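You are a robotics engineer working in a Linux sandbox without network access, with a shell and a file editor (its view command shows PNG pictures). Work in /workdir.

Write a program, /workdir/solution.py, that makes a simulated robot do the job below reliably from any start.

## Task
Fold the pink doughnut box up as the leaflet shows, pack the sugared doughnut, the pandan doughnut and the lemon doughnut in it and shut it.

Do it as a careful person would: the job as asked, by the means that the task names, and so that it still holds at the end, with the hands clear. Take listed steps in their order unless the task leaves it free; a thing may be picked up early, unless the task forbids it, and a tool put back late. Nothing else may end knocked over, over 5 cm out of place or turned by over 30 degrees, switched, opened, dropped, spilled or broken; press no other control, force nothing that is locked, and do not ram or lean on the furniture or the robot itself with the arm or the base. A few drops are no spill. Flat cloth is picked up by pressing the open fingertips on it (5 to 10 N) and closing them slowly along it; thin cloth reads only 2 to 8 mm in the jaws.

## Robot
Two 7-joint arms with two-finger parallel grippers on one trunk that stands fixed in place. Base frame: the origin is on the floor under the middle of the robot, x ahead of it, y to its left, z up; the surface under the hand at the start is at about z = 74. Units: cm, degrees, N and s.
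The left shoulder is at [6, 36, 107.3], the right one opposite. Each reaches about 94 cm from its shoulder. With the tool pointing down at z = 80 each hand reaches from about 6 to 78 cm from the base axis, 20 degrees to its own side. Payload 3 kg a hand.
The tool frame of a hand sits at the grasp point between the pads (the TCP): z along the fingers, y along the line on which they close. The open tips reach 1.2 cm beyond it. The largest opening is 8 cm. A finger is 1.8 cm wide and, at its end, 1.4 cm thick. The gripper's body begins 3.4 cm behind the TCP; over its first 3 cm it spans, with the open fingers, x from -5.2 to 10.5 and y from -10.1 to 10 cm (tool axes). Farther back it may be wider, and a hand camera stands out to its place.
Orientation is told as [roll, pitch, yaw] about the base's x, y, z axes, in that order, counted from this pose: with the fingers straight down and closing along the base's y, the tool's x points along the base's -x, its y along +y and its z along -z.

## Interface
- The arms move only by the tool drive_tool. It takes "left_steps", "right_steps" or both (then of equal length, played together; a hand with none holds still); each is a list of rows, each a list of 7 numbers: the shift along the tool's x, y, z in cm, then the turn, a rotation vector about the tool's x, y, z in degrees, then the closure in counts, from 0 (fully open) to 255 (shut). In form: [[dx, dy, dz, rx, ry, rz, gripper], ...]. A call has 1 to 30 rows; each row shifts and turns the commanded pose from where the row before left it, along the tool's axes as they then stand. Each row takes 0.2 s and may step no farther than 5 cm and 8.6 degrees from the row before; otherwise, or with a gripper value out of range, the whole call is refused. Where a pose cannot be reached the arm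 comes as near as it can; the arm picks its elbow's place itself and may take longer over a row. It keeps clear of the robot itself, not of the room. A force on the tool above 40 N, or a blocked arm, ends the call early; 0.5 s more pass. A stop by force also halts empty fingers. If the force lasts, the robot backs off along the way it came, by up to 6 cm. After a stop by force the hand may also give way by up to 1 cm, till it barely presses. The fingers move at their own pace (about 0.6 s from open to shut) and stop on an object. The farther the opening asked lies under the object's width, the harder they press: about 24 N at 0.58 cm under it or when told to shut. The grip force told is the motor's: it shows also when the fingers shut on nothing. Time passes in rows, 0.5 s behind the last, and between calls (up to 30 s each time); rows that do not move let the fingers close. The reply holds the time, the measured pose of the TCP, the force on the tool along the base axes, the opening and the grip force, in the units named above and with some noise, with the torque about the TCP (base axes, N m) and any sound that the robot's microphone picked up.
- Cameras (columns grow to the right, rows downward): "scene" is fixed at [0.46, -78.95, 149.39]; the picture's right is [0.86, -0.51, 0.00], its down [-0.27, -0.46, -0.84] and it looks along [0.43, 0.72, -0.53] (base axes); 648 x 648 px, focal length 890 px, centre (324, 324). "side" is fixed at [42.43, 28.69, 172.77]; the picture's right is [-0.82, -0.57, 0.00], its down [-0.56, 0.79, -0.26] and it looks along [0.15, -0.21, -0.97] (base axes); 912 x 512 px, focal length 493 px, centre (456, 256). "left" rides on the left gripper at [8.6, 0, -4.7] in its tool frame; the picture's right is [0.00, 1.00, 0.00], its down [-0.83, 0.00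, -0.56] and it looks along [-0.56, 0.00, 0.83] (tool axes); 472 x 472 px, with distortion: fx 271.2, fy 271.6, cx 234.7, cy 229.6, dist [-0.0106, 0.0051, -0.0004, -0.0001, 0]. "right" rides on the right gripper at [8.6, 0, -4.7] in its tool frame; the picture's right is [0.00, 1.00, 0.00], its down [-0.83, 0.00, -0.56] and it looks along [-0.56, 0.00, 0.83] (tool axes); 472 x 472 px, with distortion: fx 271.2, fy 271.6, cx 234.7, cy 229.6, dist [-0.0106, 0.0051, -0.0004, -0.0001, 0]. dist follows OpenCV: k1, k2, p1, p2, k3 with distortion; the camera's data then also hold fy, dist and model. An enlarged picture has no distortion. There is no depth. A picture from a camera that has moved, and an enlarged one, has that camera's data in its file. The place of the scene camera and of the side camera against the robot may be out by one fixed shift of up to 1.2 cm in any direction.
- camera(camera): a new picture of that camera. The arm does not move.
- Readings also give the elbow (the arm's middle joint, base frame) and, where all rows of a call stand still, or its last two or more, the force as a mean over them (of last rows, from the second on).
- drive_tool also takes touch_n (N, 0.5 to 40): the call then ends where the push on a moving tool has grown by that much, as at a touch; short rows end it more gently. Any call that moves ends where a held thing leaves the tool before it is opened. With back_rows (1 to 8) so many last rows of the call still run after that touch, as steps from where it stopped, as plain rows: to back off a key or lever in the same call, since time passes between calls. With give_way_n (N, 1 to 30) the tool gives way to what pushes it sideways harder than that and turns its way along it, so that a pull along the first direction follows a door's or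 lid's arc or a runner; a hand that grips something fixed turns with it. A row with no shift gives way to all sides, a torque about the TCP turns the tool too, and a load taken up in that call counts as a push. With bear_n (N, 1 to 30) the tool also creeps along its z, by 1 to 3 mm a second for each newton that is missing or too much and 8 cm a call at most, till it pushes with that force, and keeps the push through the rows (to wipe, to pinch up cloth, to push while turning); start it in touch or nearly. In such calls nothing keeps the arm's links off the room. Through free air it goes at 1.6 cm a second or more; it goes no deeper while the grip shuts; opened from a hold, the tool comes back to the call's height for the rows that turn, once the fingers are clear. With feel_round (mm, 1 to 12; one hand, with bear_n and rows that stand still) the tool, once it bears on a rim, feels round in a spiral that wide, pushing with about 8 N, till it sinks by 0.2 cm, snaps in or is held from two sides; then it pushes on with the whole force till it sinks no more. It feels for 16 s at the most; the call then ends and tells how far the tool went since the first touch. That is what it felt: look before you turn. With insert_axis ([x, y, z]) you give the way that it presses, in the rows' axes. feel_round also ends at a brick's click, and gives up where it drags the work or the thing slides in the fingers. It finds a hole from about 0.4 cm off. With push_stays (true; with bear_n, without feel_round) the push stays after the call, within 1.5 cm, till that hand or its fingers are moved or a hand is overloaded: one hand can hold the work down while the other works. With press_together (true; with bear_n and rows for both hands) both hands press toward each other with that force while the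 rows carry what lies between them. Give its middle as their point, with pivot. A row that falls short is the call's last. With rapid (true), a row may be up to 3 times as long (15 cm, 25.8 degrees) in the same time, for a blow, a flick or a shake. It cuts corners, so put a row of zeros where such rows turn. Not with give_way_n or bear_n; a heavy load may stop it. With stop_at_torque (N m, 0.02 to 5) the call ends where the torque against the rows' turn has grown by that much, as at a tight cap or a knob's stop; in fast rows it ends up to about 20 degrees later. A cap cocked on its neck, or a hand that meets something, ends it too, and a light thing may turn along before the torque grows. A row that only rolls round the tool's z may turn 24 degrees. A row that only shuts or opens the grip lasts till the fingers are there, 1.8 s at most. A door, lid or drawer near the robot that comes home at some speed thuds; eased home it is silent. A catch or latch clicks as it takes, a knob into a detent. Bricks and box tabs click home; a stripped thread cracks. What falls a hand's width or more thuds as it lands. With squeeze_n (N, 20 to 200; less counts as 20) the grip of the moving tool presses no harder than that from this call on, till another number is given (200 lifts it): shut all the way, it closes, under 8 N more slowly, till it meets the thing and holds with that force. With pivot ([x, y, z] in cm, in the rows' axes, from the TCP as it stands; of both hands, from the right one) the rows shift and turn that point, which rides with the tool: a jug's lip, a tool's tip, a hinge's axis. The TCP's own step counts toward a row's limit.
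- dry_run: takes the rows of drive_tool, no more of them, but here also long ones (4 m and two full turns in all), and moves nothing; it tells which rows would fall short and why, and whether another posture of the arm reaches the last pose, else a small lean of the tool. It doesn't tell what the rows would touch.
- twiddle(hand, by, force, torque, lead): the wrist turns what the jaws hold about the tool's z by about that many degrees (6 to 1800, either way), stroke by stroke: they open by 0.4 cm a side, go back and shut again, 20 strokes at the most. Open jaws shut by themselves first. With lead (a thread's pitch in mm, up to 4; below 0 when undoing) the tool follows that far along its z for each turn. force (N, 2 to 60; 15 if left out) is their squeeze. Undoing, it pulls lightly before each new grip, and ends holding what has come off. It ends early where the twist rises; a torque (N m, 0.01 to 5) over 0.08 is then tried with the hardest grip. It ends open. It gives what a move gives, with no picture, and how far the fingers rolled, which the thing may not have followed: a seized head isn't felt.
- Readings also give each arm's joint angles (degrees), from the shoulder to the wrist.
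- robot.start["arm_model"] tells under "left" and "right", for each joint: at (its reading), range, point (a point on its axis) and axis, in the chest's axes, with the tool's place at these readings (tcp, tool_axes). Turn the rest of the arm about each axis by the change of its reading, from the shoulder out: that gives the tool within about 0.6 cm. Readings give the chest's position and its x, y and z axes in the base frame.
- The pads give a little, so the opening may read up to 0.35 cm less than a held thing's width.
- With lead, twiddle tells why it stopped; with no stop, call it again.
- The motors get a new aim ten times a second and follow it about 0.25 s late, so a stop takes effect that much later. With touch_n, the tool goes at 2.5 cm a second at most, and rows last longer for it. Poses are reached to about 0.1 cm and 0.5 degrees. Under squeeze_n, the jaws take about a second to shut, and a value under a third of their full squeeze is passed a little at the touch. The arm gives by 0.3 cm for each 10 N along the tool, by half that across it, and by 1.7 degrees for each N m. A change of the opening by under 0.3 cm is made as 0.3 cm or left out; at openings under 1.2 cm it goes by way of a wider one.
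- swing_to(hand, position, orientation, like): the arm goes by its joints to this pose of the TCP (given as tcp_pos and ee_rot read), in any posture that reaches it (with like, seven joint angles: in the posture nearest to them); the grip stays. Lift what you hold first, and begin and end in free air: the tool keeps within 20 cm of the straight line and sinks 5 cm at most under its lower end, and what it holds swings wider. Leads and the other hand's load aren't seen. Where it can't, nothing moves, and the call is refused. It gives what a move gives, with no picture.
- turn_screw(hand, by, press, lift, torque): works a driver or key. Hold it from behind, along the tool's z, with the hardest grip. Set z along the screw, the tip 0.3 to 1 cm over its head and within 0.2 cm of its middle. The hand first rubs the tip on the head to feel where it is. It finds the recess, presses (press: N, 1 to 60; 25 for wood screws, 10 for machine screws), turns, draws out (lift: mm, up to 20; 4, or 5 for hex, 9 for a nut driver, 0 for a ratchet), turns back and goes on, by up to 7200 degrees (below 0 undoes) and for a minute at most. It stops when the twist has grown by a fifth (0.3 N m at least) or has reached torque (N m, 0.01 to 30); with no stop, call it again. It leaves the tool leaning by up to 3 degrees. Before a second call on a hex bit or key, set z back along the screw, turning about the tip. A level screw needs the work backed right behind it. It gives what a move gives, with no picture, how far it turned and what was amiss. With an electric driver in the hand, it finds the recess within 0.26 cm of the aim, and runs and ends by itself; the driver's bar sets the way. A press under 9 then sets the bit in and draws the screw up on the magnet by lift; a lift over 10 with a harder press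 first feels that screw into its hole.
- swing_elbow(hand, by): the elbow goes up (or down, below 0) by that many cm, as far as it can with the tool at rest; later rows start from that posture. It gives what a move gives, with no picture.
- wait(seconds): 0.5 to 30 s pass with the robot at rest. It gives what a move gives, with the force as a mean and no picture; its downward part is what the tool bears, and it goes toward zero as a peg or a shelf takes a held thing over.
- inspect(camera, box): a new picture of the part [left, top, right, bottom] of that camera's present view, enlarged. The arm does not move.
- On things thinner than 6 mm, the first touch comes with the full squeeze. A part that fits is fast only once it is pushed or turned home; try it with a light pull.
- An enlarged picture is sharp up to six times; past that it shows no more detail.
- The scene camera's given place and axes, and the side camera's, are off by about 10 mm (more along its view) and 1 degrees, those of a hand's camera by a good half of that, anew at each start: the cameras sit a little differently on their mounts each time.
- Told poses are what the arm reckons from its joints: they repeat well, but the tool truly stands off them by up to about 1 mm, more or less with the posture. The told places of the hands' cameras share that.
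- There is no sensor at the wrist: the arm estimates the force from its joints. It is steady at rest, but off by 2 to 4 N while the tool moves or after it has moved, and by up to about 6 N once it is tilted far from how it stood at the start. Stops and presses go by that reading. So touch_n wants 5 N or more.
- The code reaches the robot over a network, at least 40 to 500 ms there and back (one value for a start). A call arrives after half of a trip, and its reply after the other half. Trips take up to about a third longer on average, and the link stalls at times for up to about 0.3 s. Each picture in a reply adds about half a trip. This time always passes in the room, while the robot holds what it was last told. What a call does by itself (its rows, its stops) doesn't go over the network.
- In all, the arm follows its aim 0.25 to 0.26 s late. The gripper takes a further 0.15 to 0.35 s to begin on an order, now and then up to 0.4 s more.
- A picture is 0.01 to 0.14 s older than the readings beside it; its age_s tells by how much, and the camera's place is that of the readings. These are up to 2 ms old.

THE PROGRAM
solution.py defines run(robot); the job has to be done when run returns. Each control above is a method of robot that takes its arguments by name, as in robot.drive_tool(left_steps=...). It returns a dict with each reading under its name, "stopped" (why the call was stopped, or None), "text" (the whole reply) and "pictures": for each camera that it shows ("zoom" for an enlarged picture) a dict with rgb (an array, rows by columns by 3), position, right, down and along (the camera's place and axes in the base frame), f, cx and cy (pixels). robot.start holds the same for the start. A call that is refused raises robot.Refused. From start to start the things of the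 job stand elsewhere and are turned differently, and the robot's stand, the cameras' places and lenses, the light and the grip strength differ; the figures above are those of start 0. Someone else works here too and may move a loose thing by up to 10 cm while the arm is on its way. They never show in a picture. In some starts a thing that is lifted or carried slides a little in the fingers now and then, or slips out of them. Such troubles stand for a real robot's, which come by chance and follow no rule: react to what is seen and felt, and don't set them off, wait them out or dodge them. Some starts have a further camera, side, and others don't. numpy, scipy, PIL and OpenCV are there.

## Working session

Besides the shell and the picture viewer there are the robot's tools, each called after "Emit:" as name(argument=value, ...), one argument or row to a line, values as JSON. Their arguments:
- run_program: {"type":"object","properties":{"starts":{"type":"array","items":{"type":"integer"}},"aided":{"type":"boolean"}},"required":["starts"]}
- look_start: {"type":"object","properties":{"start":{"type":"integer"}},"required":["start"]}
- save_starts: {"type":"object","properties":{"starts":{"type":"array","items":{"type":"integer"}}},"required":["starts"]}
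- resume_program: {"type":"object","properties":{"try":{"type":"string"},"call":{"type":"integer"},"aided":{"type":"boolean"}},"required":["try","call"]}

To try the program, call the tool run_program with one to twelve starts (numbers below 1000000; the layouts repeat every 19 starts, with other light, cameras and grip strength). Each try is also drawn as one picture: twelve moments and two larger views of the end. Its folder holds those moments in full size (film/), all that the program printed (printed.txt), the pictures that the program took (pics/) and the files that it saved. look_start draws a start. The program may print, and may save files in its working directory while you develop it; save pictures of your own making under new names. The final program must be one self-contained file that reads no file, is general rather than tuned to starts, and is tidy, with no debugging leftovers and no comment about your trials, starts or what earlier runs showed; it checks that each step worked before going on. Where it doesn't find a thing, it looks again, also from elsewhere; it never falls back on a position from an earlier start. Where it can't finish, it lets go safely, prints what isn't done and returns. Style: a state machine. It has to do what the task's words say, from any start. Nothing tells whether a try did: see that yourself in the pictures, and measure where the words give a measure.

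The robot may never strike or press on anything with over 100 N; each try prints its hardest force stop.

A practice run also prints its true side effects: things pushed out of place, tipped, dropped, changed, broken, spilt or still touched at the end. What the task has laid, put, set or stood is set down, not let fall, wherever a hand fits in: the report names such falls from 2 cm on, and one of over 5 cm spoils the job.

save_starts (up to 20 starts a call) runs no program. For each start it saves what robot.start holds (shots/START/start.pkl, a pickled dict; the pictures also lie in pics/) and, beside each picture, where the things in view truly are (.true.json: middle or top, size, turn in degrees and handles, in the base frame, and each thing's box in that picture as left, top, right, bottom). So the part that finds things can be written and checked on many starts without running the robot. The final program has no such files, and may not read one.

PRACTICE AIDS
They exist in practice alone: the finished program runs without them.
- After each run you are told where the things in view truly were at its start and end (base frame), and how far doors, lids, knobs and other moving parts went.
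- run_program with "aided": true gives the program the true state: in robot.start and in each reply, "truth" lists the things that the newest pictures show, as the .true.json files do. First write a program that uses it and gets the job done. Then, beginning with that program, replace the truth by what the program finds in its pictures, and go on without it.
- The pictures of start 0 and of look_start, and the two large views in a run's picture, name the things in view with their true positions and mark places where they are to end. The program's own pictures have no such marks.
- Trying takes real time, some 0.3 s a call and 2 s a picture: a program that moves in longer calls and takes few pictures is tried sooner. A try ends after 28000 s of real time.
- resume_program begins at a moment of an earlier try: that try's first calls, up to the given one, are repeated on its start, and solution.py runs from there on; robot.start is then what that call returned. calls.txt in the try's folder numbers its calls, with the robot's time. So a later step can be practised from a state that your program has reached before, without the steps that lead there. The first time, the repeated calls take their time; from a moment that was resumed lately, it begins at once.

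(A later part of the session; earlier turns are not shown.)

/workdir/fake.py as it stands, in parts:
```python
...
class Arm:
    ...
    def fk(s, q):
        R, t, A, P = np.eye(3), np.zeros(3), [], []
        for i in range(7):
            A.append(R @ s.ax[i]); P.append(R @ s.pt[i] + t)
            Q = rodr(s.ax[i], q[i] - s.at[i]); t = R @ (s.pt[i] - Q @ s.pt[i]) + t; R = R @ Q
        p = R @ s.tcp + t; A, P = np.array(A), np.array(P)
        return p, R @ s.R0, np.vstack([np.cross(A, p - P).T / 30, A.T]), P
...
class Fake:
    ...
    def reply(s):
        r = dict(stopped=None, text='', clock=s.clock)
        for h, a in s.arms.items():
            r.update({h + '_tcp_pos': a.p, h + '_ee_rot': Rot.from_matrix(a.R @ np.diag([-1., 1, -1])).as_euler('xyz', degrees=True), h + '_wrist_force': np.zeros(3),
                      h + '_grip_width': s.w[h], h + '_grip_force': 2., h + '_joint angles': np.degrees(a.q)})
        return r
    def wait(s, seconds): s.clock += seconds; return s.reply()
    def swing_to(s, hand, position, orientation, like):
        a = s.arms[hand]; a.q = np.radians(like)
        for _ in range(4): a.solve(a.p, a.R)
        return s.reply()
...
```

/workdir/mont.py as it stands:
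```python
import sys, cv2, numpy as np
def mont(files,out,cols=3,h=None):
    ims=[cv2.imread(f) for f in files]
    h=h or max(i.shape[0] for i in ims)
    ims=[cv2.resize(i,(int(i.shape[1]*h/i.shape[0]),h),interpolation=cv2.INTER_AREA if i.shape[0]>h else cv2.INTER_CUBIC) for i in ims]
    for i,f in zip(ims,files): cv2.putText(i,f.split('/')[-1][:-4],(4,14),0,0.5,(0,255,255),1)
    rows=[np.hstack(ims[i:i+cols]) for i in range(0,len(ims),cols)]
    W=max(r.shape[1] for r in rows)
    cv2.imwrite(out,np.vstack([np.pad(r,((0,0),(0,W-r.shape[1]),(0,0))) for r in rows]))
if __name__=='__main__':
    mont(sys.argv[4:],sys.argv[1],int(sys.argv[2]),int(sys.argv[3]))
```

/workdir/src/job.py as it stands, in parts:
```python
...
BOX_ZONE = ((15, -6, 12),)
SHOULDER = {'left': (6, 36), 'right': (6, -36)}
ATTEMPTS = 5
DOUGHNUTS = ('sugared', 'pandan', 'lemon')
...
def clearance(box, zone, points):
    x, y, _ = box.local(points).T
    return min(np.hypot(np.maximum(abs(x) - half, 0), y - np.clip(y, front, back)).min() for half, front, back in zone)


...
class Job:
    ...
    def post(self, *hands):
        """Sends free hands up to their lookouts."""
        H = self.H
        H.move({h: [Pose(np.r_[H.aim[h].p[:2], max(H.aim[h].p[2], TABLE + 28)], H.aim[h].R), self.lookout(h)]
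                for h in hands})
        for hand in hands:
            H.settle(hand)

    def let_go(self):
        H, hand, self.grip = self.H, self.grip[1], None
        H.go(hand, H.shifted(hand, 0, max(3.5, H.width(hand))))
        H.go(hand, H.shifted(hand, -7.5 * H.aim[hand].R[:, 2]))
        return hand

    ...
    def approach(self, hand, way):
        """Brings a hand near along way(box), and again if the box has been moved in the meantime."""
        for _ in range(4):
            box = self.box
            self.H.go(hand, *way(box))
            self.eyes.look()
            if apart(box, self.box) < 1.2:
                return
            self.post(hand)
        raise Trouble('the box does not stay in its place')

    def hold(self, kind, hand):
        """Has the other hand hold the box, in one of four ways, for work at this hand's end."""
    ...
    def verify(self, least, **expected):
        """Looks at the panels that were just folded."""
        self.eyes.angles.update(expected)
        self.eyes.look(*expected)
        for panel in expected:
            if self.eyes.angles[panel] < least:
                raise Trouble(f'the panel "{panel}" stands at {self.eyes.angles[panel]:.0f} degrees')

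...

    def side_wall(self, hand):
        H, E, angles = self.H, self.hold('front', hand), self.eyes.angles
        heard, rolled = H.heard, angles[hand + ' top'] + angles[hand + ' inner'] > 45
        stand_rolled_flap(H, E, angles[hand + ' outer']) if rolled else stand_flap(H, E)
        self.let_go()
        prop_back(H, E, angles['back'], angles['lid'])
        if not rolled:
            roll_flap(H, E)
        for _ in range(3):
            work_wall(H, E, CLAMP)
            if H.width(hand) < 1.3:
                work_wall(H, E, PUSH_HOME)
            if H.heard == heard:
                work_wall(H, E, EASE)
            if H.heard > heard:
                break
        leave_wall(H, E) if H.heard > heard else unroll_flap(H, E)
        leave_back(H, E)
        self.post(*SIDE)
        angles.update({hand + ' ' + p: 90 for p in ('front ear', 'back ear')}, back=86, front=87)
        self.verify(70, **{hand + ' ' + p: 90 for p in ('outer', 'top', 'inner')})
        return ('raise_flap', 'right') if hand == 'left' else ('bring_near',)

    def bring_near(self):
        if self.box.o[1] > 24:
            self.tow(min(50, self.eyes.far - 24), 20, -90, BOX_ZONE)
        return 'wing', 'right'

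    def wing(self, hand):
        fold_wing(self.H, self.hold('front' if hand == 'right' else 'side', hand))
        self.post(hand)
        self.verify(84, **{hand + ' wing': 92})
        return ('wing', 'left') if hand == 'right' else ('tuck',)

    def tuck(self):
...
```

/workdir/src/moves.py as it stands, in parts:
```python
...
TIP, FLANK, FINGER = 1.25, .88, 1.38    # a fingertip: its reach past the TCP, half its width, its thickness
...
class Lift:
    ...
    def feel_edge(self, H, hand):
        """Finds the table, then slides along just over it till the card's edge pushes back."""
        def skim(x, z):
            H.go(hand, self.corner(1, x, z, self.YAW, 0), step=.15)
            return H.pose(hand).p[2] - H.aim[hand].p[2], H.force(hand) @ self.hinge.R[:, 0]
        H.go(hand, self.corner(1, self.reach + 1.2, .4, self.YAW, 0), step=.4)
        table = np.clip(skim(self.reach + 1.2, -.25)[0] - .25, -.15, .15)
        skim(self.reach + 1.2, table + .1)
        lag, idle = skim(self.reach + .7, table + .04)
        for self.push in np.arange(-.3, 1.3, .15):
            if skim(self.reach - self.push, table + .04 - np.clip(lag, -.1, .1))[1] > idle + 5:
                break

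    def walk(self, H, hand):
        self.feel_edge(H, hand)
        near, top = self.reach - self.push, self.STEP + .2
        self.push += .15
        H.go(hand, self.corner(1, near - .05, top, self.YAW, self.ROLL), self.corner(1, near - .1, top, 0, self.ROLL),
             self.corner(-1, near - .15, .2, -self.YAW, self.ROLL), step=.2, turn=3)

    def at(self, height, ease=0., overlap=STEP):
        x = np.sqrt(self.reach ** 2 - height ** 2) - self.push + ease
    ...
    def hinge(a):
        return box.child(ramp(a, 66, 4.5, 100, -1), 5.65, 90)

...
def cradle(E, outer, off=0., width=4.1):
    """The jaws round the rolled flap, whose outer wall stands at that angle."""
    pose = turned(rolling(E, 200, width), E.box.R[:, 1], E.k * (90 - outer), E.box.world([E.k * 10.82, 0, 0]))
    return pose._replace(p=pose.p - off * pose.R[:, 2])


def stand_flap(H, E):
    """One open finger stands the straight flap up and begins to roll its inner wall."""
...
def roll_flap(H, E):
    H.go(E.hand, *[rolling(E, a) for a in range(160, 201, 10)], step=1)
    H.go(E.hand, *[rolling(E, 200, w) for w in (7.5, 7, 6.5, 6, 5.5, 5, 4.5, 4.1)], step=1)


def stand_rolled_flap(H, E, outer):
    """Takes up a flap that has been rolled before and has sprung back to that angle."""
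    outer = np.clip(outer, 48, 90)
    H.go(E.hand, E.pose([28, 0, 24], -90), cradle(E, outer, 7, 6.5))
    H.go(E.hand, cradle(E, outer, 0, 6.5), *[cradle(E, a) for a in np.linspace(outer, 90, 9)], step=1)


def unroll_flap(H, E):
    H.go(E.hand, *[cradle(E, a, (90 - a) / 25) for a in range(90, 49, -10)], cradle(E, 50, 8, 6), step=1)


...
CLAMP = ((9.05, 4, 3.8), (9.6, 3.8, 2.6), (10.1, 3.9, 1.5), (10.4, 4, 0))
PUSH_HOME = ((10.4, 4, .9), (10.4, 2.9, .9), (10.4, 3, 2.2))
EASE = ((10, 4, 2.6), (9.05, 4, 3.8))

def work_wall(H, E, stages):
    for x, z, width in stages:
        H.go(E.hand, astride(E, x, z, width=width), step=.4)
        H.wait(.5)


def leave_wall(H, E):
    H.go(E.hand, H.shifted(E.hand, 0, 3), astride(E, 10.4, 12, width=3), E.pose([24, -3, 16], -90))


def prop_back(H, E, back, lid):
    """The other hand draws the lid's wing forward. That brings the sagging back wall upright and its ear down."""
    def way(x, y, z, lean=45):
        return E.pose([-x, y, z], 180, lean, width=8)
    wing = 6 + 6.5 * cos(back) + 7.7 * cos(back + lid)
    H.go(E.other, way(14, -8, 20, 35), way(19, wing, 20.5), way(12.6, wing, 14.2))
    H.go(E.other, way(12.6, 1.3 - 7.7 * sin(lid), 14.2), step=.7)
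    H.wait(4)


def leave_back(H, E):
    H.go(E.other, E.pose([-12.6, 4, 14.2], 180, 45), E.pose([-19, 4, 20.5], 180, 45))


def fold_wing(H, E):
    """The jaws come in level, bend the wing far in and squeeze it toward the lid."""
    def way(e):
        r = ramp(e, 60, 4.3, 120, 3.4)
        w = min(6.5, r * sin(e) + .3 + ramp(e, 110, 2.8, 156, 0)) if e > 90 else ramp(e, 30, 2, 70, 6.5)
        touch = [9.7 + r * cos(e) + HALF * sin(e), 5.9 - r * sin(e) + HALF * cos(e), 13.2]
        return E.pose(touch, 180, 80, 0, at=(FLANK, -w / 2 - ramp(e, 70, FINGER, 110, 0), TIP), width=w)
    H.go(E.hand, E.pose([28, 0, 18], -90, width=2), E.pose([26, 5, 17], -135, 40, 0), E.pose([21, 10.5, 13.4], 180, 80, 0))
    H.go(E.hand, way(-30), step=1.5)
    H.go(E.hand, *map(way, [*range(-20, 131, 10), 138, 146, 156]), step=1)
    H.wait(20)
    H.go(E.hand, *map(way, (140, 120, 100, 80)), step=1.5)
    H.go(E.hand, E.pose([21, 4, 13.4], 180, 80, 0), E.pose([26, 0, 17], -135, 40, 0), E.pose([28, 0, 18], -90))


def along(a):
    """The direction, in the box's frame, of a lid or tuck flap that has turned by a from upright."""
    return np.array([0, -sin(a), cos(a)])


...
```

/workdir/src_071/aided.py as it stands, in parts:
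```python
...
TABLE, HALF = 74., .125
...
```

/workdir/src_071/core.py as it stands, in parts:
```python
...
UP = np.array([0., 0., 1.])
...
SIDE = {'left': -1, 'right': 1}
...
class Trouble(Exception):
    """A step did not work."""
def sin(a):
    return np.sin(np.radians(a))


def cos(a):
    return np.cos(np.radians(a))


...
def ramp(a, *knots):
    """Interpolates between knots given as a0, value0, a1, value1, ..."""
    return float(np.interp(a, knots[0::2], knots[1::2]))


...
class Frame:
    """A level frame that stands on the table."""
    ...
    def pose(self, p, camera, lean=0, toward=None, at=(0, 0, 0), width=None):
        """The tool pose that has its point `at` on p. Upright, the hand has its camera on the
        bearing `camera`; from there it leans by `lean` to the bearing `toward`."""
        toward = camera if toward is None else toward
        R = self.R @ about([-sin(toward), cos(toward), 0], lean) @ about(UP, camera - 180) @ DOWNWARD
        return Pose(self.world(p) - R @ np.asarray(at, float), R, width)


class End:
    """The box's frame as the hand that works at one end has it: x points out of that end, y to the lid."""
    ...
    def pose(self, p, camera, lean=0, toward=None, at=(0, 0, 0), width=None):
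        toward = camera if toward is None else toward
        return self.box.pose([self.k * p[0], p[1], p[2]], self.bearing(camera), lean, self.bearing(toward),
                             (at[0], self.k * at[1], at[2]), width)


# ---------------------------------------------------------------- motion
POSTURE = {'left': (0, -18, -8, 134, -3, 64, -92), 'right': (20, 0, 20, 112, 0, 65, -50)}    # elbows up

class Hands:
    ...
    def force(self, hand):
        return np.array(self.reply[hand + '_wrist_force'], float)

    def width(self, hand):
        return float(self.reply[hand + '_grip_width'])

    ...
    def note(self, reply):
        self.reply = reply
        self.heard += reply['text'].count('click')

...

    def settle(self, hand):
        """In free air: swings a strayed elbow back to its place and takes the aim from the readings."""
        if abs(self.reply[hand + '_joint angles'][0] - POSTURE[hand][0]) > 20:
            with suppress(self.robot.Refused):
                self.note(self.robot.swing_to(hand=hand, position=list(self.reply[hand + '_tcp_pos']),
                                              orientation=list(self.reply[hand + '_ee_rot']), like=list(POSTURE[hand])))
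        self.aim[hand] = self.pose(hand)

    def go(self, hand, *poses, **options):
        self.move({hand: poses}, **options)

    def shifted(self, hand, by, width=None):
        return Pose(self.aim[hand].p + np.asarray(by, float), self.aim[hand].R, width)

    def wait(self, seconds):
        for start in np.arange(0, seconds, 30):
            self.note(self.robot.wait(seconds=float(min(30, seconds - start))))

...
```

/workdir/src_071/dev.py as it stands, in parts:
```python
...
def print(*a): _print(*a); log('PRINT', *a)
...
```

```bash
cd /workdir; cat > /tmp/k1.py <<'E'
import sys; sys.path.insert(0,'/workdir')
from fake import *
np.set_printoptions(precision=0,suppress=True)
L,R=Arm('left'),Arm('right')
def chain(a,q):
    p,Rm,J,P=a.fk(np.radians(q)); z=Rm[:,2]; x=Rm[:,0]; y=Rm[:,1]
    return dict(sh=P[1],el=P[3],wr=P[4],j6=P[5],j7=P[6],tcp=p,cam=p+9.3*x-6.4*z,b1=p+10*y-8*z,b2=p-10*y-8*z)
for name,ql,qr in (('s1',(30,39,-24,115,32,57,-177),(38,2,23,126,-1,52,45)),('s31',(47,16,-34,152,74,30,-146),(32,22,16,117,-17,39,61)),('s7',(-8,21,0,149,18,2,-26),(39,57,23,84,-15,26,-28))):
    print(name); print(' L',chain(L,ql)); print(' R',chain(R,qr))
print(L.pt, L.ax.round(2), np.degrees(L.at))
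E
python3 /tmp/k1.py | sed 's/array//g'; grep -h -B2 -A1 'other arm' runs/072_start1/log.txt | head -3 | cut -c1-200; ./w 072_start1 35 38 200 J
```

```text
s1
 L {'sh': ([  6.,  36., 107.]), 'el': ([ 30.,  26., 127.]), 'wr': ([57., 29., 98.]), 'j6': ([57., 29., 98.]), 'j7': ([60., 29., 85.]), 'tcp': ([56., 28., 76.]), 'cam': ([66., 32., 78.]), 'b1': ([62., 20., 83.]), 'b2': ([56., 38., 83.])}
 R {'sh': ([  6., -36., 107.]), 'el': ([ 11., -28., 139.]), 'wr': ([ 28.,   3., 122.]), 'j6': ([ 28.,   3., 122.]), 'j7': ([ 32.,  11., 111.]), 'tcp': ([ 32.,  11., 101.]), 'cam': ([ 23.,   8., 107.]), 'b1': ([ 29.,  20., 109.]), 'b2': ([ 35.,   1., 109.])}
s31
 L {'sh': ([  6.,  36., 107.]), 'el': ([ 20.,  28., 136.]), 'wr': ([ 38.,  29., 101.]), 'j6': ([ 38.,  29., 101.]), 'j7': ([43., 32., 89.]), 'tcp': ([43., 28., 79.]), 'cam': ([43., 39., 82.]), 'b1': ([53., 31., 87.]), 'b2': ([33., 31., 87.])}
 R {'sh': ([  6., -36., 107.]), 'el': ([ 21., -24., 134.]), 'wr': ([ 41.,   1., 111.]), 'j6': ([ 41.,   1., 111.]), 'j7': ([ 47.,   8., 100.]), 'tcp': ([48.,  8., 90.]), 'cam': ([38.,  9., 96.]), 'b1': ([47., 18., 98.]), 'b2': ([47., -2., 98.])}
s7
 L {'sh': ([  6.,  36., 107.]), 'el': ([ 25.,  39., 134.]), 'wr': ([39., 41., 97.]), 'j6': ([39., 41., 97.]), 'j7': ([49., 45., 88.]), 'tcp': ([50., 45., 78.]), 'cam': ([40., 45., 83.]), 'b1': ([49., 55., 86.]), 'b2': ([49., 35., 86.])}
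 R {'sh': ([  6., -36., 107.]), 'el': ([ 28., -14., 118.]), 'wr': ([41., 15., 96.]), 'j6': ([41., 15., 96.]), 'j7': ([45., 26., 89.]), 'tcp': ([45., 30., 79.]), 'cam': ([45., 19., 82.]), 'b1': ([35., 27., 87.]), 'b2': ([55., 27., 87.])}
[[  6.  36. 107.]
 [  6.  36. 107.]
 [-11.  38. 134.]
 [ -4.  36. 138.]
 [ 34.  30. 128.]
 [ 34.  30. 128.]
 [ 42.  29. 118.]] [[ 0.  0. -1.]
 [ 0.  1.  0.]
 [ 1. -0. -1.]
 [ 0.  1.  0.]
 [-1.  0.  0.]
 [ 0.  1.  0.]
 [-0. -0.  1.]] [  5. -32.   5. 149.   3.  63.   8.]
42 front_wall/at_front/press t69 L(-4.0,9.3,1.8)F(2,-8,23)w8.0J(30,39,-24,115,32,57,-177) box(0.0,0.0,0.2)y0 
43 front_wall/at_front t72 R(22.2,-4.6,26.6)F(1,-0,0)w0.0J(38,2,23,126,-1,52,45) box(0.0,0.0,0.2)y0 
   ! 43 right hand out of reach, approached as far as the arm can: row 10 (row 10: the arm would meet the other arm; short by 0.6 cm and 3.0 degrees)
35 settle* t60 R(19.0,9.1,34.9)F(-1,1,0)w8.0J(30,6,19,108,-3,66,-40) box(0.0,0.4,0.2)y1 
38 approach t64 L(-3.8,9.3,5.7)F(1,1,2)w8.0J(31,34,-26,117,29,60,-175) 
```

```bash
cd /workdir; ls runs/072_start1/film; python3 mont.py /tmp/a.png 2 600 $(ls runs/072_start1/film/* | sed -n '7p;10p')
```

```text
00_0s.png
01_13s.png
02_25s.png
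03_30s.png
04_43s.png
05_58s.png
06_72s.png
07_85s.png
08_98s.png
09_104s.png
10_120s.png
11_130s.png
```

View /tmp/a.png

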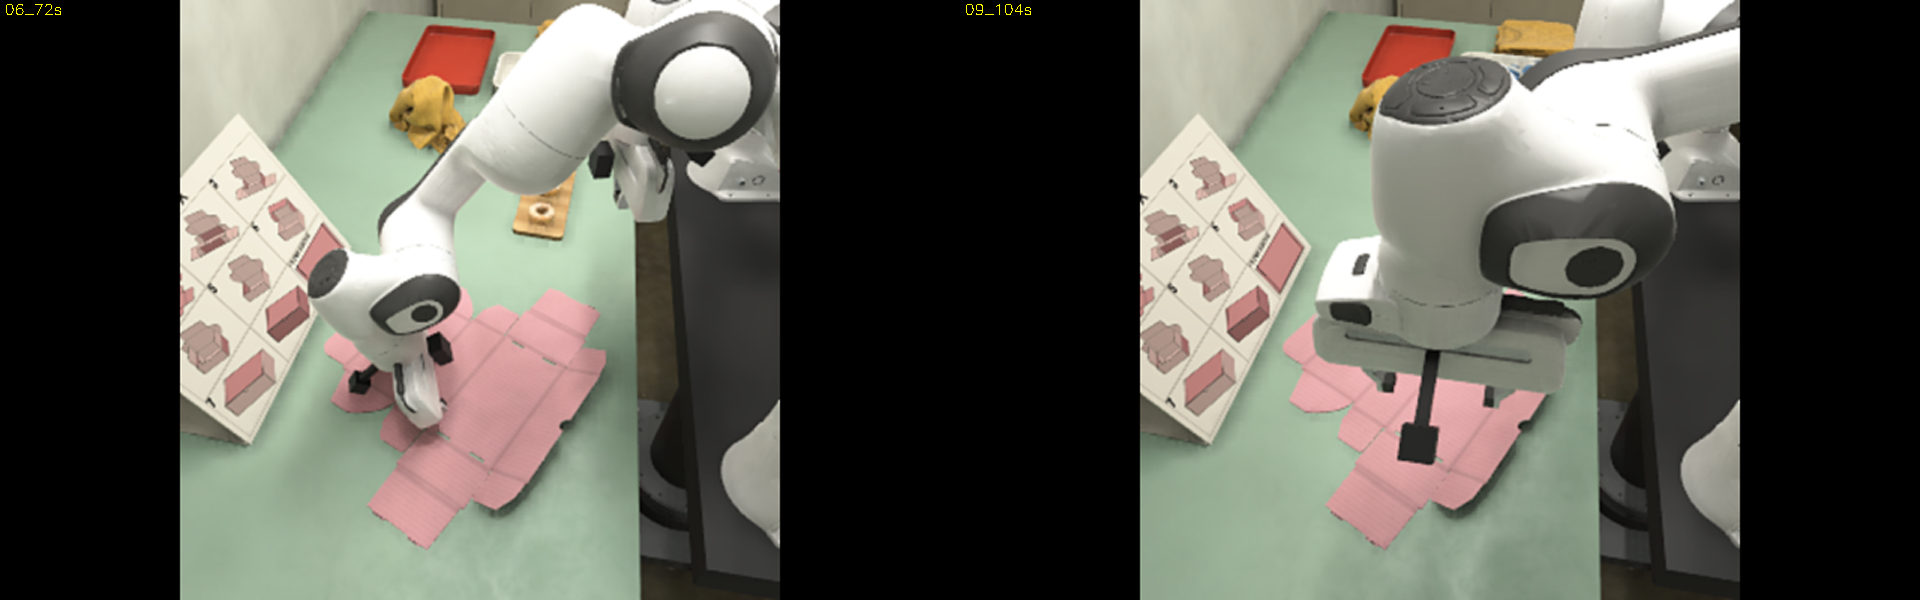

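```bash
cd /workdir; for s in 23 18 26; do echo == $s; ./w 072_start$s 9 62 170 | grep -E 'press|walk|lift|!|PRINT' | awk '/walk/{a[n++]=$0; next} {if(n){for(i=(n>3?n-3:0);i<n;i++)print a[i]; n=0} print}' | grep -v -E 'press t[0-9]+ .*F\(.*,(-?[0-9]|1[0-9])\)' | sed -E 's/ t[0-9]+ / /; s/w[08]\.0//g'; done
```

```text
== 23
15 press L(0.3,7.0,1.7)F(-1,-2,20) 
17 lift_front R(3.18,-14.44,3.70)F(-1,-1,-0) 
27 walk R(3.21,-13.08,1.29)F(-2,-8,3) 
28 walk R(3.22,-12.98,1.28)F(-1,-8,5) 
29 walk R(2.75,-12.83,1.49)F(3,-10,-2) front=4
30 lift_front R(2.96,-12.83,1.53)F(-2,-0,1) box(0.0,0.7,0.2)y1 front=1
   ! 30 stopped in row 5 (left hand): the force on the tool passed its limit at 40 N 
31 lift_front L(0.26,7.35,1.76)F(1,8,20) R(3.01,-9.31,5.40)F(1,-1,-0) box(0.0,0.7,0.1)y1 
32 lift_front R(3.03,-15.03,2.89)F(0,-0,-0) box(0.0,0.7,0.1)y1 
PRINT raise_front: the panel "front" stands at 1 degrees
47 press L(0.4,7.0,1.8)F(-0,-3,22) 
49 lift_front R(3.08,-14.53,3.83)F(-1,1,-1) 
58 walk R(3.13,-13.17,1.27)F(2,-4,0) 
59 walk R(3.12,-13.14,1.27)F(3,-7,1) 
60 walk R(2.61,-12.94,1.56)F(1,-5,-3) front=6
61 lift_front R(2.92,-9.90,5.36)F(-0,-6,0) box(-0.0,0.3,0.1)y0 front=57
62 lift_front R(2.99,-15.20,2.89)F(-1,-2,1) box(-0.0,0.3,0.1)y0 front=26
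== 18
15 press L(0.3,7.2,1.7)F(-1,-5,22) 
17 lift_front R(3.26,-14.42,3.60)F(-1,1,2) 
26 walk R(3.23,-13.16,1.21)F(-1,-5,5) 
27 walk R(3.23,-13.16,1.22)F(0,-10,8) 
28 walk R(2.88,-12.97,1.47)F(2,-10,6) front=4
29 lift_front R(3.12,-12.88,1.45)F(-0,1,1) box(-0.0,0.5,0.1)y0 front=1
   ! 29 stopped in row 5 (left hand): the force on the tool passed its limit at 40 N 
30 lift_front L(0.29,7.48,1.76)F(2,5,21) R(2.97,-9.56,5.42)F(-1,-0,0) box(-0.0,0.5,0.1)y0 
31 lift_front R(2.90,-15.05,2.95)F(-0,1,-0) box(-0.0,0.5,0.1)y0 
PRINT raise_front: the panel "front" stands at 1 degrees
45 press L(0.3,7.0,1.8)F(-2,-4,21) 
47 lift_front R(2.99,-14.31,3.78)F(-1,1,0) 
55 walk R(3.04,-13.16,1.26)F(-3,-4,1) 
56 walk R(3.09,-13.06,1.24)F(-1,-6,1) 
57 walk R(2.61,-12.94,1.51)F(1,-8,-1) front=5
58 lift_front R(2.93,-9.71,5.33)F(-2,-2,-1) box(0.1,0.3,0.1)y0 front=58
59 lift_front R(2.92,-14.91,2.90)F(-1,0,-0) box(0.1,0.3,0.1)y0 front=27
== 26
15 press L(0.2,7.1,1.7)F(-2,-5,21) 
17 lift_front R(3.26,-14.52,3.61)F(1,-1,1) 
27 walk R(3.28,-13.15,1.19)F(1,-8,8) 
28 walk R(3.26,-13.04,1.20)F(2,-12,10) 
29 walk R(2.81,-12.86,1.44)F(6,-12,5) front=5
30 lift_front R(3.06,-12.77,1.45)F(2,-1,3) box(0.1,0.4,0.2)y1 front=2
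   ! 30 stopped in row 5 (left hand): the force on the tool passed its limit at 40 N 
31 lift_front L(0.16,7.42,1.76)F(-2,6,18) R(2.78,-9.49,5.37)F(2,-1,1) box(-0.1,0.6,0.1)y1 
32 lift_front R(2.79,-15.15,2.83)F(1,2,2) box(-0.1,0.6,0.1)y1 
PRINT raise_front: the panel "front" stands at 0 degrees
46 press L(0.4,7.0,1.7)F(-2,-8,22) 
48 lift_front R(3.10,-14.64,3.80)F(2,-0,1) 
59 walk R(3.12,-13.09,1.23)F(2,-6,2) 
60 walk R(3.11,-12.99,1.22)F(2,-7,3) 
61 walk R(2.68,-12.80,1.53)F(3,-7,1) box(0.0,0.3,0.1)y0 front=5
62 lift_front R(2.94,-9.67,5.37)F(0,-5,1) box(0.1,0.4,0.1)y0 front=58
```

```bash
cd /workdir; cp -r src src_072; python3 - <<'E'
p='src/core.py'; s=open(p).read()
a=s.index('    def settle('); b=s.index('    def go(')
s=s[:a]+'''    def settle(self, hand):
        """In free air: swings a strayed elbow back to the outer side and takes the aim from the readings."""
        joints, (x, y) = np.array(self.reply[hand + '_joint angles']), self.pose(hand).p[:2] - SHOULDER[hand]
        strayed = joints[0] - (np.degrees(np.arctan2(SIDE[hand] * y, x)) - 12)
        if not -30 < strayed < 16:
            with suppress(self.robot.Refused):
                self.note(self.robot.swing_to(hand=hand, position=list(self.reply[hand + '_tcp_pos']),
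                                              orientation=list(self.reply[hand + '_ee_rot']),
                                              like=list(joints + strayed * np.array([-1, 0, 1, 0, 0, 0, 0]))))
        self.aim[hand] = self.pose(hand)

'''+s[b:]
s=s.replace("POSTURE = {'left': (0, -18, -8, 134, -3, 64, -92), 'right': (20, 0, 20, 112, 0, 65, -50)}    # elbows up","SHOULDER = {'left': (6, 36), 'right': (6, -36)}")
open(p,'w').write(s)

p='src/moves.py'; s=open(p).read()
s=s.replace('''            if skim(self.reach - self.push, table + .04 - np.clip(lag, -.1, .1))[1] > idle + 5:
                break
''','''            if skim(self.reach - self.push, table + .04 - np.clip(lag, -.1, .1))[1] > idle + 5:
                break
        return idle
''').replace('''        self.feel_edge(H, hand)
''','''        idle = self.feel_edge(H, hand)
''').replace('''step=.2, turn=3)
''','''step=.2, turn=3)
        self.push -= np.clip((H.force(hand) @ self.hinge.R[:, 0] - idle - 6) / 30, 0, .2)
''')
s=s.replace('''PUSH_HOME = ((10.4, 4, .9), (10.4, 2.9, .9), (10.4, 3, 2.2))
''','')
s=s.replace('''def leave_wall(H, E):''','''def push_home(H, E):
    """The palm presses the clamped wall down, first with the jaws snug and then eased, till its tabs click."""
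    heard = H.heard
    work_wall(H, E, ((10.4, 4, .9),))
    idle = H.force(E.hand)[2]
    work_wall(H, E, ((10.4, 3, .9), (10.4, 3, 2.2)))
    for _ in range(3):
        missing = 31 - (H.force(E.hand)[2] - idle)
        if H.heard > heard or missing < 3:
            break
        H.go(E.hand, H.shifted(E.hand, -UP * min(missing / 25, .5)), step=.15)
        H.wait(1)


def leave_wall(H, E):''')
s=s.replace('''def prop_back(H, E, back, lid):''','''def tip_lid(H, E):
    """Bends the upright lid back a little, so that its wing is out of the rising flap's way."""
    def way(a, z=0):
        return E.pose(np.array([7, 5.4, 6.63 + z]) + 14.5 * along(a), 0, at=(0, -FINGER, TIP), width=0)
    H.go(E.hand, way(18, 8), way(18))
    H.go(E.hand, *map(way, range(10, -27, -6)), step=1.5)
    H.wait(3)
    H.go(E.hand, way(5), way(5, 8), step=2)


def prop_back(H, E, back, lid):''')
s=s.replace('''def fold_wing(H, E):
    """The jaws come in level, bend the wing far in and squeeze it toward the lid."""
    def way(e):
''','''def fold_wing(H, E, lid):
    """The jaws come in level, bend the wing far in and squeeze it toward the lid."""
    def way(e):
        y = 5.9 + ramp(e, 0, max(0, -6.6 * sin(lid)), 110, 0)
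''').replace("5.9 - r * sin(e) + HALF * cos(e), 13.2]","y - r * sin(e) + HALF * cos(e), 13.2]").replace("E.pose([21, 10.5, 13.4], 180, 80, 0))","E.pose([21, 11.5, 13.4], 180, 80, 0))")
open(p,'w').write(s)

p='src/job.py'; s=open(p).read()
s=s.replace("SHOULDER = {'left': (6, 36), 'right': (6, -36)}\n","")
s=s.replace('''            box = self.box
            self.H.go(hand, *way(box))
''','''            box, (high, *lower) = self.box, way(self.box)
            self.H.go(hand, high)
            self.H.settle(hand)
            self.H.go(hand, *lower)
''')
s=s.replace("fold_wing(self.H, self.hold('front' if hand == 'right' else 'side', hand))","fold_wing(self.H, self.hold('front' if hand == 'right' else 'side', hand), self.eyes.angles['lid'])")
a=s.index('    def side_wall('); b=s.index('    def bring_near')
s=s[:a]+'''    def side_wall(self, hand):
        H, E, angles = self.H, self.hold('front', hand), self.eyes.angles
        heard, rolled = H.heard, angles[hand + ' top'] + angles[hand + ' inner'] > 45
        if rolled:
            stand_rolled_flap(H, E, angles[hand + ' outer'])
        else:
            if angles['back'] + angles['lid'] > (86 if hand == 'right' else 92):
                tip_lid(H, E)
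                angles['lid'] = -8
            stand_flap(H, E)
        if hand == 'left':
            self.let_go()
            prop_back(H, E, angles['back'], angles['lid'])
        if not rolled:
            roll_flap(H, E)
        for _ in range(3):
            work_wall(H, E, CLAMP)
            if H.width(hand) < 1.3:
                push_home(H, E)
            if H.heard == heard:
                work_wall(H, E, EASE)
            if H.heard > heard:
                break
        leave_wall(H, E) if H.heard > heard else unroll_flap(H, E)
        if not self.grip:
            leave_back(H, E)
        self.post(*([hand] if self.grip else SIDE))
        angles.update({hand + ' ' + p: 90 for p in ('front ear', 'back ear')}, back=90)
        self.verify(60, **{hand + ' ' + p: 90 for p in ('outer', 'top', 'inner')})
        if H.heard == heard and self.failures['side_wall', hand] < 2:
            raise Trouble('the tabs have not clicked into their slots')
        return ('raise_flap', 'right') if hand == 'left' else ('bring_near',)

'''+s[b:]
open(p,'w').write(s)
p='src/moves.py'; s=open(p).read()
s=s.replace('''*[cradle(E, a) for a in np.linspace(outer, 90, 9)], step=1)
''','''*[cradle(E, a) for a in np.linspace(outer, 90, 9)], step=1)
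    work_wall(H, E, CLAMP[:1])
''')
open(p,'w').write(s)
E
sed -i 's/def swing_to(s, hand, position, orientation, like):/def swing_to(s, hand, position, orientation, like):\n        s.swings = getattr(s, "swings", 0) + 1/' fake.py; python3 /tmp/t5.py "range(19)" 2>&1 | sed -E "s/to \[[^]]*\]'(, '\[[^]]*\]')*\]//" | cut -c1-260
cat > /tmp/c3.py <<'E'
import sys; sys.path.insert(0,'/workdir')
from clear import *
for f in ('core','aided','moves'): exec(open(f'/workdir/src/{f}.py').read())
E=End(Frame([0,0,0],0),'right')
def way(a, z=0): return E.pose(np.array([7, 5.4, 6.63 + z]) + 14.5 * along(a), 0, at=(0, -FINGER, TIP), width=0)
for a,l in ((18,2),(10,2),(4,2),(-2,-2),(-14,-14),(-26,-26)):
    print(a, way(a).p.round(1), clearance(way(a),0,dict(front=90,back=91,lid=l-1),2))
E
python3 /tmp/c3.py
```

```text
0 [51. 20.]  | tuck/fold_tuck L:r50 SHORT2.5 j6m0 jump42
1 [49.  23.5]  | tuck/fold_tuck L:r47 SHORT3.2 j6m0 jump32
2 [50.5 20. ]  | tuck/fold_tuck L:r49 SHORT2.1 j6m0 jump40
3 [50. 20.]  | tuck/fold_tuck L:r49 SHORT2.0 j6m0 jump38
4 [48.5 20. ] 
5 [50. 20.]  | tuck/fold_tuck L:r49 SHORT2.0 j6m0 jump38
6 [50. 20.]  | side_wall/tip_lid R:r71 | tuck/fold_tuck L:r49 SHORT2.0 j6m0 jump38
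7 [50. 22.]  | side_wall/tip_lid R:r71 | tuck/fold_tuck L:r48 SHORT2.8 j6m0 jump31
8 [49.5 20. ] 
9 [50. 20.]  | tuck/fold_tuck L:r49 SHORT2.0 j6m0 jump38
10 [50. 20.]  | tuck/fold_tuck L:r49 SHORT2.0 j6m0 jump38
11 [50. 26.]  | side_wall/tip_lid R:r72 SHORT0.6 | side_wall/stand_flap R:r71 | tuck/fold_tuck L:r48 SHORT3.0 j6m0
12 [49.5 23. ]  | tuck/fold_tuck L:r48 SHORT3.4 j6m0
13 [50.5 20. ]  | tuck/fold_tuck L:r49 SHORT2.1 j6m0 jump40
14 [51. 23.]  | tuck/fold_tuck L:r49 SHORT2.5 j6m0 jump34
15 [51. 20.]  | tuck/fold_tuck L:r50 SHORT2.5 j6m0 jump42
16 [50. 20.]  | tuck/fold_tuck L:r49 SHORT2.0 j6m0 jump38
17 [51. 20.]  | tuck/fold_tuck L:r50 SHORT2.5 j6m0 jump42
18 [50. 20.]  | side_wall/tip_lid R:r72 SHORT0.9 | tuck/fold_tuck L:r49 SHORT2.0 j6m0 jump38
18 [ 7.  -0.5 21.7] body/tuck:1.5
10 [ 7.   1.5 22.2] finger/tuck:1.4 body/tuck:2.0 tip/tuck:2.0
4 [ 7.   3.  22.3] finger/tuck:-0.0 tip/tuck:0.5
-2 [ 7.   4.5 22.4] finger/tuck:-0.3 tip/tuck:0.0
-14 [ 7.   7.5 21.9] tip/tuck:0.0 finger/tuck:0.2
-26 [ 7.  10.4 20.9] tip/tuck:0.0 finger/tuck:0.8
```

```bash
cd /workdir; sed -i 's/+ 14.5 \* along(a), 0, at=(0, -FINGER, TIP), width=0)/+ 14.5 * along(a), 0, 28, -50, (0, -FINGER, TIP), 0)/' src/moves.py /tmp/c3.py; python3 /tmp/c3.py;  python3 /tmp/t5.py "(6,7,11,18,2)" 2>&1 | sed -E "s/to \[[^]]*\]'(, '\[[^]]*\]')*\]//" | cut -c1-260
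python3 - <<'E'
import pickle,glob,os
from itertools import groupby
S=pickle.load(open('/workdir/runs/072_start23/shots.pkl','rb'))
P=sorted(p for p in glob.glob('/workdir/runs/072_start23/pics/*.png') if not os.path.basename(p).startswith('000'))
print(len(S),len(P))
print(' '.join(f"{i}:{s['tag'].split('/')[0]}/{s['tag'].split('/')[-1][:4] if s['tag'].count('/') else ''}{s['hand'][0]}" for i,s in enumerate(S)))
E
```

```text
18 [ 7.3 -0.8 21. ] 
10 [ 7.3  1.1 21.5] 
4 [ 7.3  2.7 21.7] tip/tuck:0.5 finger/tuck:1.1
-2 [ 7.3  4.2 21.7] tip/tuck:0.0 finger/tuck:0.7
-14 [ 7.3  7.2 21.3] tip/tuck:0.0 finger/tuck:0.9
-26 [ 7.3 10.  20.3] tip/tuck:0.0 finger/tuck:1.1
6 [50. 20.]  | tuck/fold_tuck L:r49 SHORT2.0 j6m0 jump38
7 [50. 22.]  | tuck/fold_tuck L:r48 SHORT2.8 j6m0 jump31
11 [50. 26.]  | tuck/fold_tuck L:r48 SHORT3.0 j6m0
18 [50. 20.]  | tuck/fold_tuck L:r49 SHORT2.0 j6m0 jump38
2 [50.5 20. ]  | tuck/fold_tuck L:r49 SHORT2.1 j6m0 jump40
90 90
0:survey/l 1:survey/r 2:survey/l 3:survey/r 4:survey/l 5:survey/r 6:raise_front/apprr 7:raise_front/lookl 8:raise_front/lookr 9:recover/lookl 10:recover/lookr 11:raise_front/apprr 12:raise_front/lookl 13:raise_front/lookr 14:front_wall/apprr 15:front_wall/lookl 16:front_wall/lookr 17:turn_blank/holdl 18:turn_blank/holdr 19:turn_blank/holdr 20:turn_blank/lookl 21:turn_blank/lookr 22:back_wall/lookl 23:back_wall/lookl 24:back_wall/lookr 25:square_blank/holdl 26:square_blank/holdr 27:square_blank/holdr 28:square_blank/lookl 29:square_blank/lookr 30:ears/apprl 31:ears/apprr 32:ears/lookr 33:ears/lookr 34:ears/apprl 35:ears/apprr 36:ears/lookl 37:ears/lookl 38:raise_flap/lookl 39:side_wall/lookl 40:side_wall/lookr 41:raise_flap/apprl 42:raise_flap/apprr 43:raise_flap/lookr 44:raise_flap/lookr 45:side_wall/lookl 46:side_wall/lookr 47:bring_near/holdl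 48:bring_near/holdr 49:bring_near/holdr 50:bring_near/lookl 51:bring_near/lookr 52:wing/apprl 53:wing/apprr 54:wing/lookr 55:wing/lookr 56:wing/apprl 57:wing/apprr 58:wing/lookl 59:wing/lookl 60:tuck/lookl 61:tuck/lookr 62:pack/findr 63:pack/findr 64:pack/findr 65:pack/lookl 66:pack/lookl 67:pack/lookr 68:pack/findr 69:pack/findr 70:pack/findr 71:pack/findr 72:pack/lookl 73:pack/lookl 74:pack/lookr 75:pack/findr 76:pack/findr 77:pack/findr 78:pack/findr 79:pack/lookl 80:pack/lookl 81:pack/lookr 82:pack/findr 83:shut/lookl 84:shut/lookr 85:shut/apprl 86:shut/apprr 87:shut/lookl 88:shut/lookl 89:shut/lookr
```

```bash
cd /workdir; cat > shotlib.py <<'E'
import pickle, glob, os, cv2, numpy as np
def load(run):
    S = pickle.load(open(f'/workdir/runs/{run}/shots.pkl', 'rb'))
    P = sorted((p for p in glob.glob(f'/workdir/runs/{run}/pics/*.png') if not os.path.basename(p).startswith('000')), key=lambda p: int(os.path.basename(p).split('_')[0]))
    for s, p in zip(S, P): s['file'] = p
    return S[:len(P)]
def pic(s): return dict(s['cam'], rgb=cv2.imread(s['file'])[..., ::-1].copy())
def sheet(ims, cols, out, size=None):
    ims = [cv2.resize(i, (size, size), interpolation=cv2.INTER_AREA) if size else i for i in ims]
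    ims += [np.zeros_like(ims[0])] * (-len(ims) % cols)
    cv2.imwrite(out, np.vstack([np.hstack(ims[i:i + cols]) for i in range(0, len(ims), cols)])[..., ::-1])
def label(im, t):
    im = np.ascontiguousarray(im); cv2.putText(im, t, (4, 20), 0, .7, (0, 0, 0), 4); cv2.putText(im, t, (4, 20), 0, .7, (255, 255, 0), 1); return im
E
python3 - <<'E'
from shotlib import *
S=load('072_start23')
sheet([label(pic(S[i])['rgb'],str(i)) for i in (0,1,2,5,6,15,17,22,23,24,30,32,33,38,39,46,52,55,60,61)],5,'/tmp/a.png',380)
E
```

```text
(no output)
```

View /tmp/a.png

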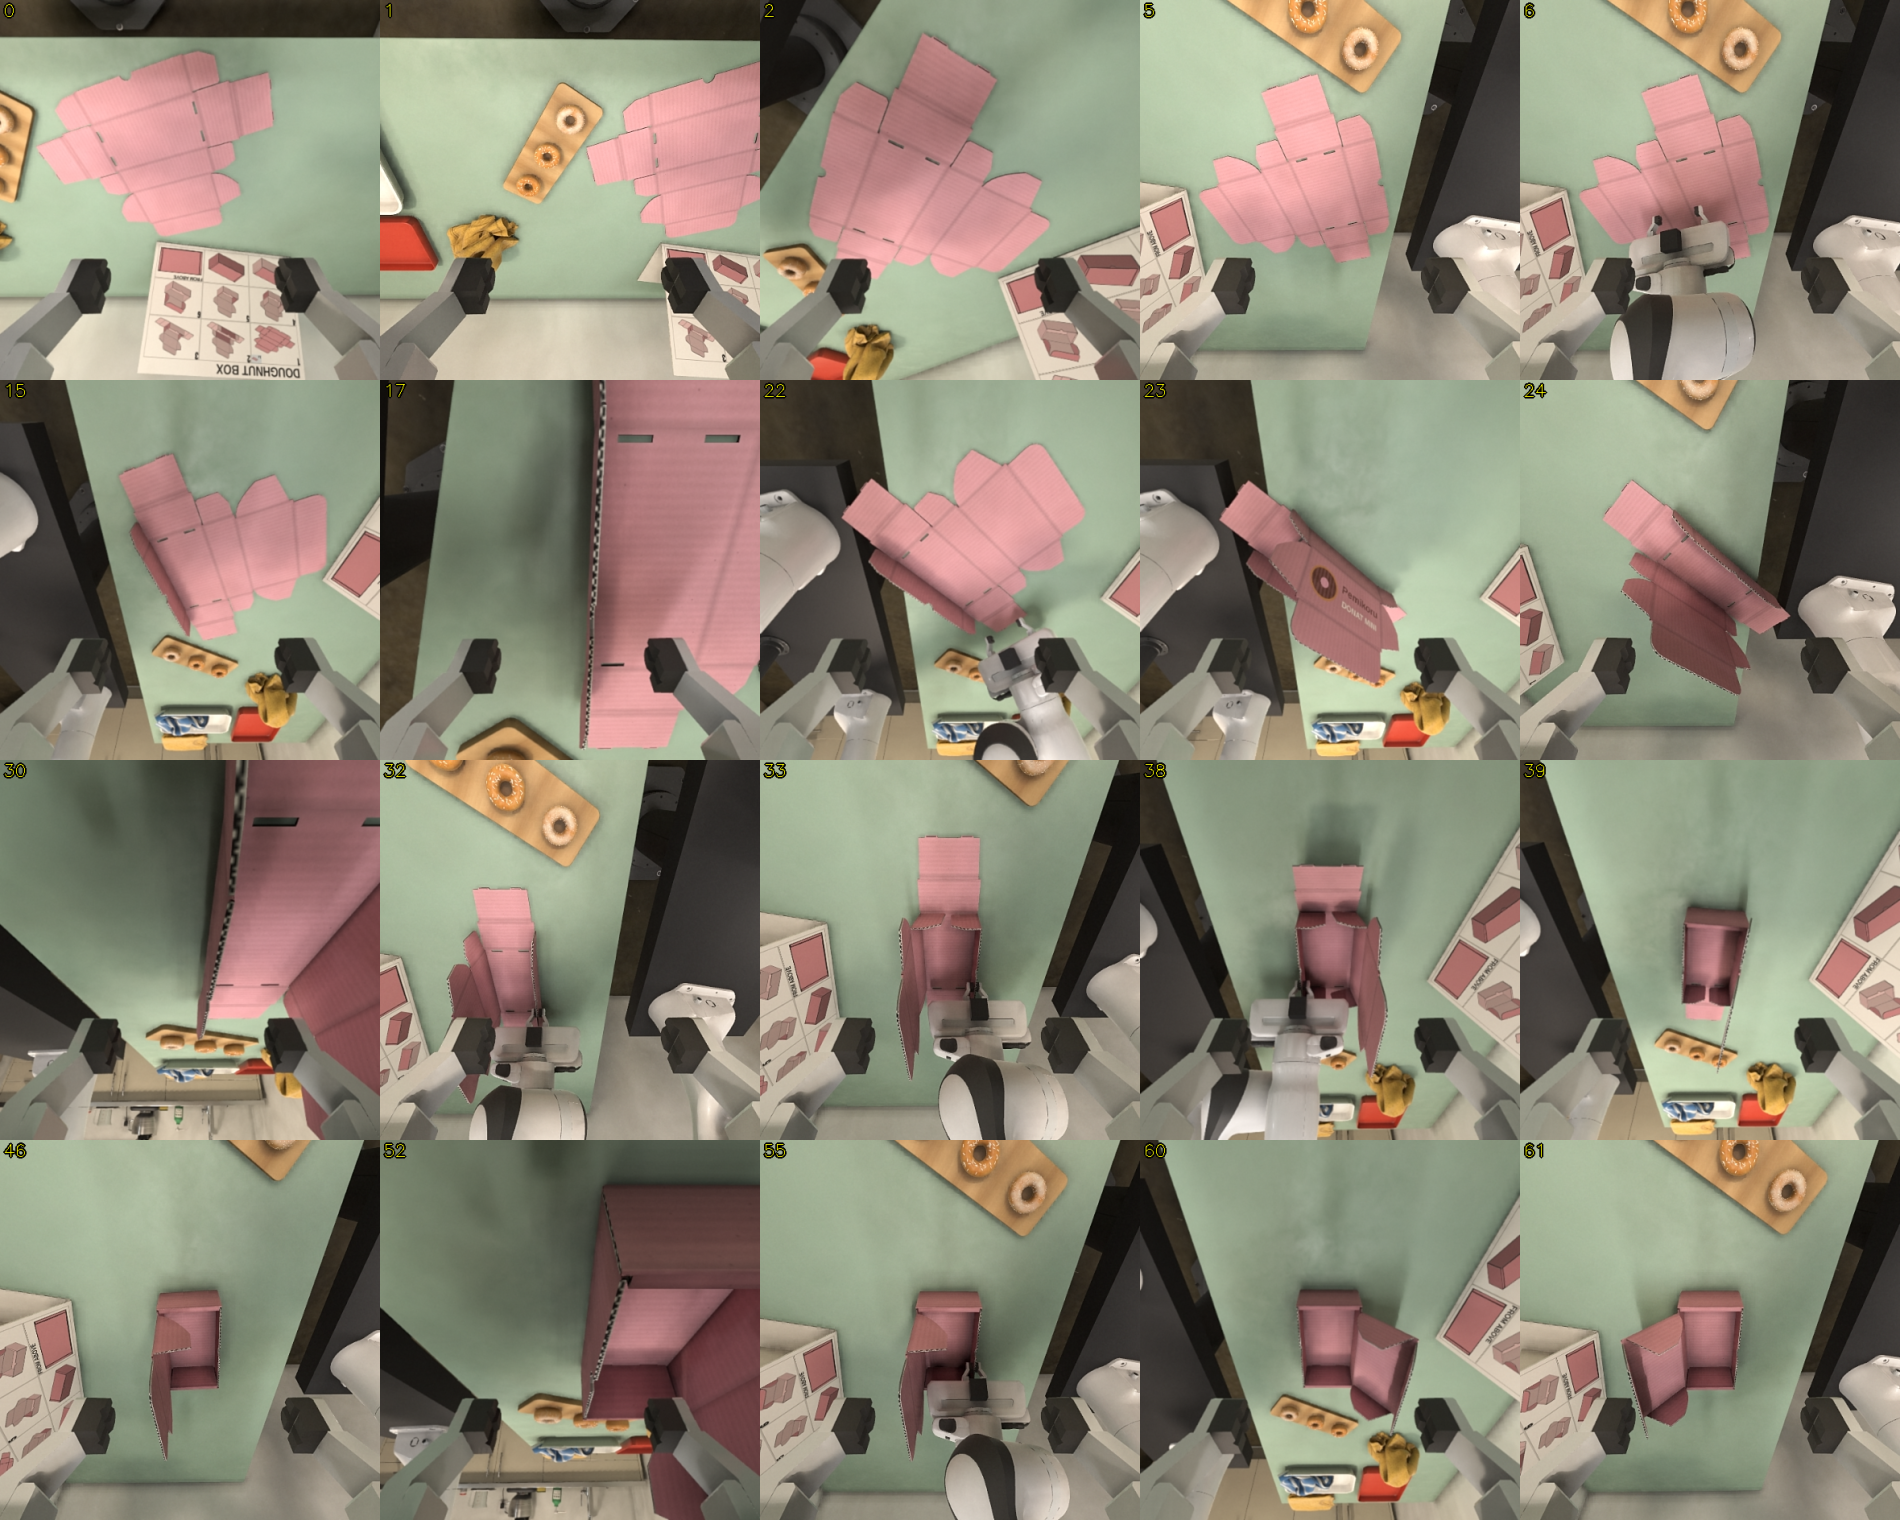

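```bash
cd /workdir; python3 - <<'E'
from shotlib import *
runs=sorted(os.path.basename(os.path.dirname(p)) for p in glob.glob('/workdir/runs/07[12]*/shots.pkl'))
ims=[]
for r in runs:
    S=load(r); i=min(len(S)-1,[k for k,s in enumerate(S) if s['tag'].startswith('ears/verify')][0] if any(s['tag'].startswith('ears/verify') for s in S) else 5)
    ims+= [label(pic(S[0])['rgb'],r[6:]+'l'),label(pic(S[i])['rgb'],r[6:]+S[i]['hand'][0])]
sheet(ims,9,'/tmp/a.png',220); print(runs)
E
```

```text
['071_start10', '071_start11', '071_start12', '071_start13', '071_start14', '071_start16', '071_start17', '071_start2', '071_start22', '071_start27', '071_start4', '071_start7', '072_start1', '072_start18', '072_start21', '072_start23', '072_start26', '072_start3', '072_start30', '072_start31', '072_start35', '072_start46']
```

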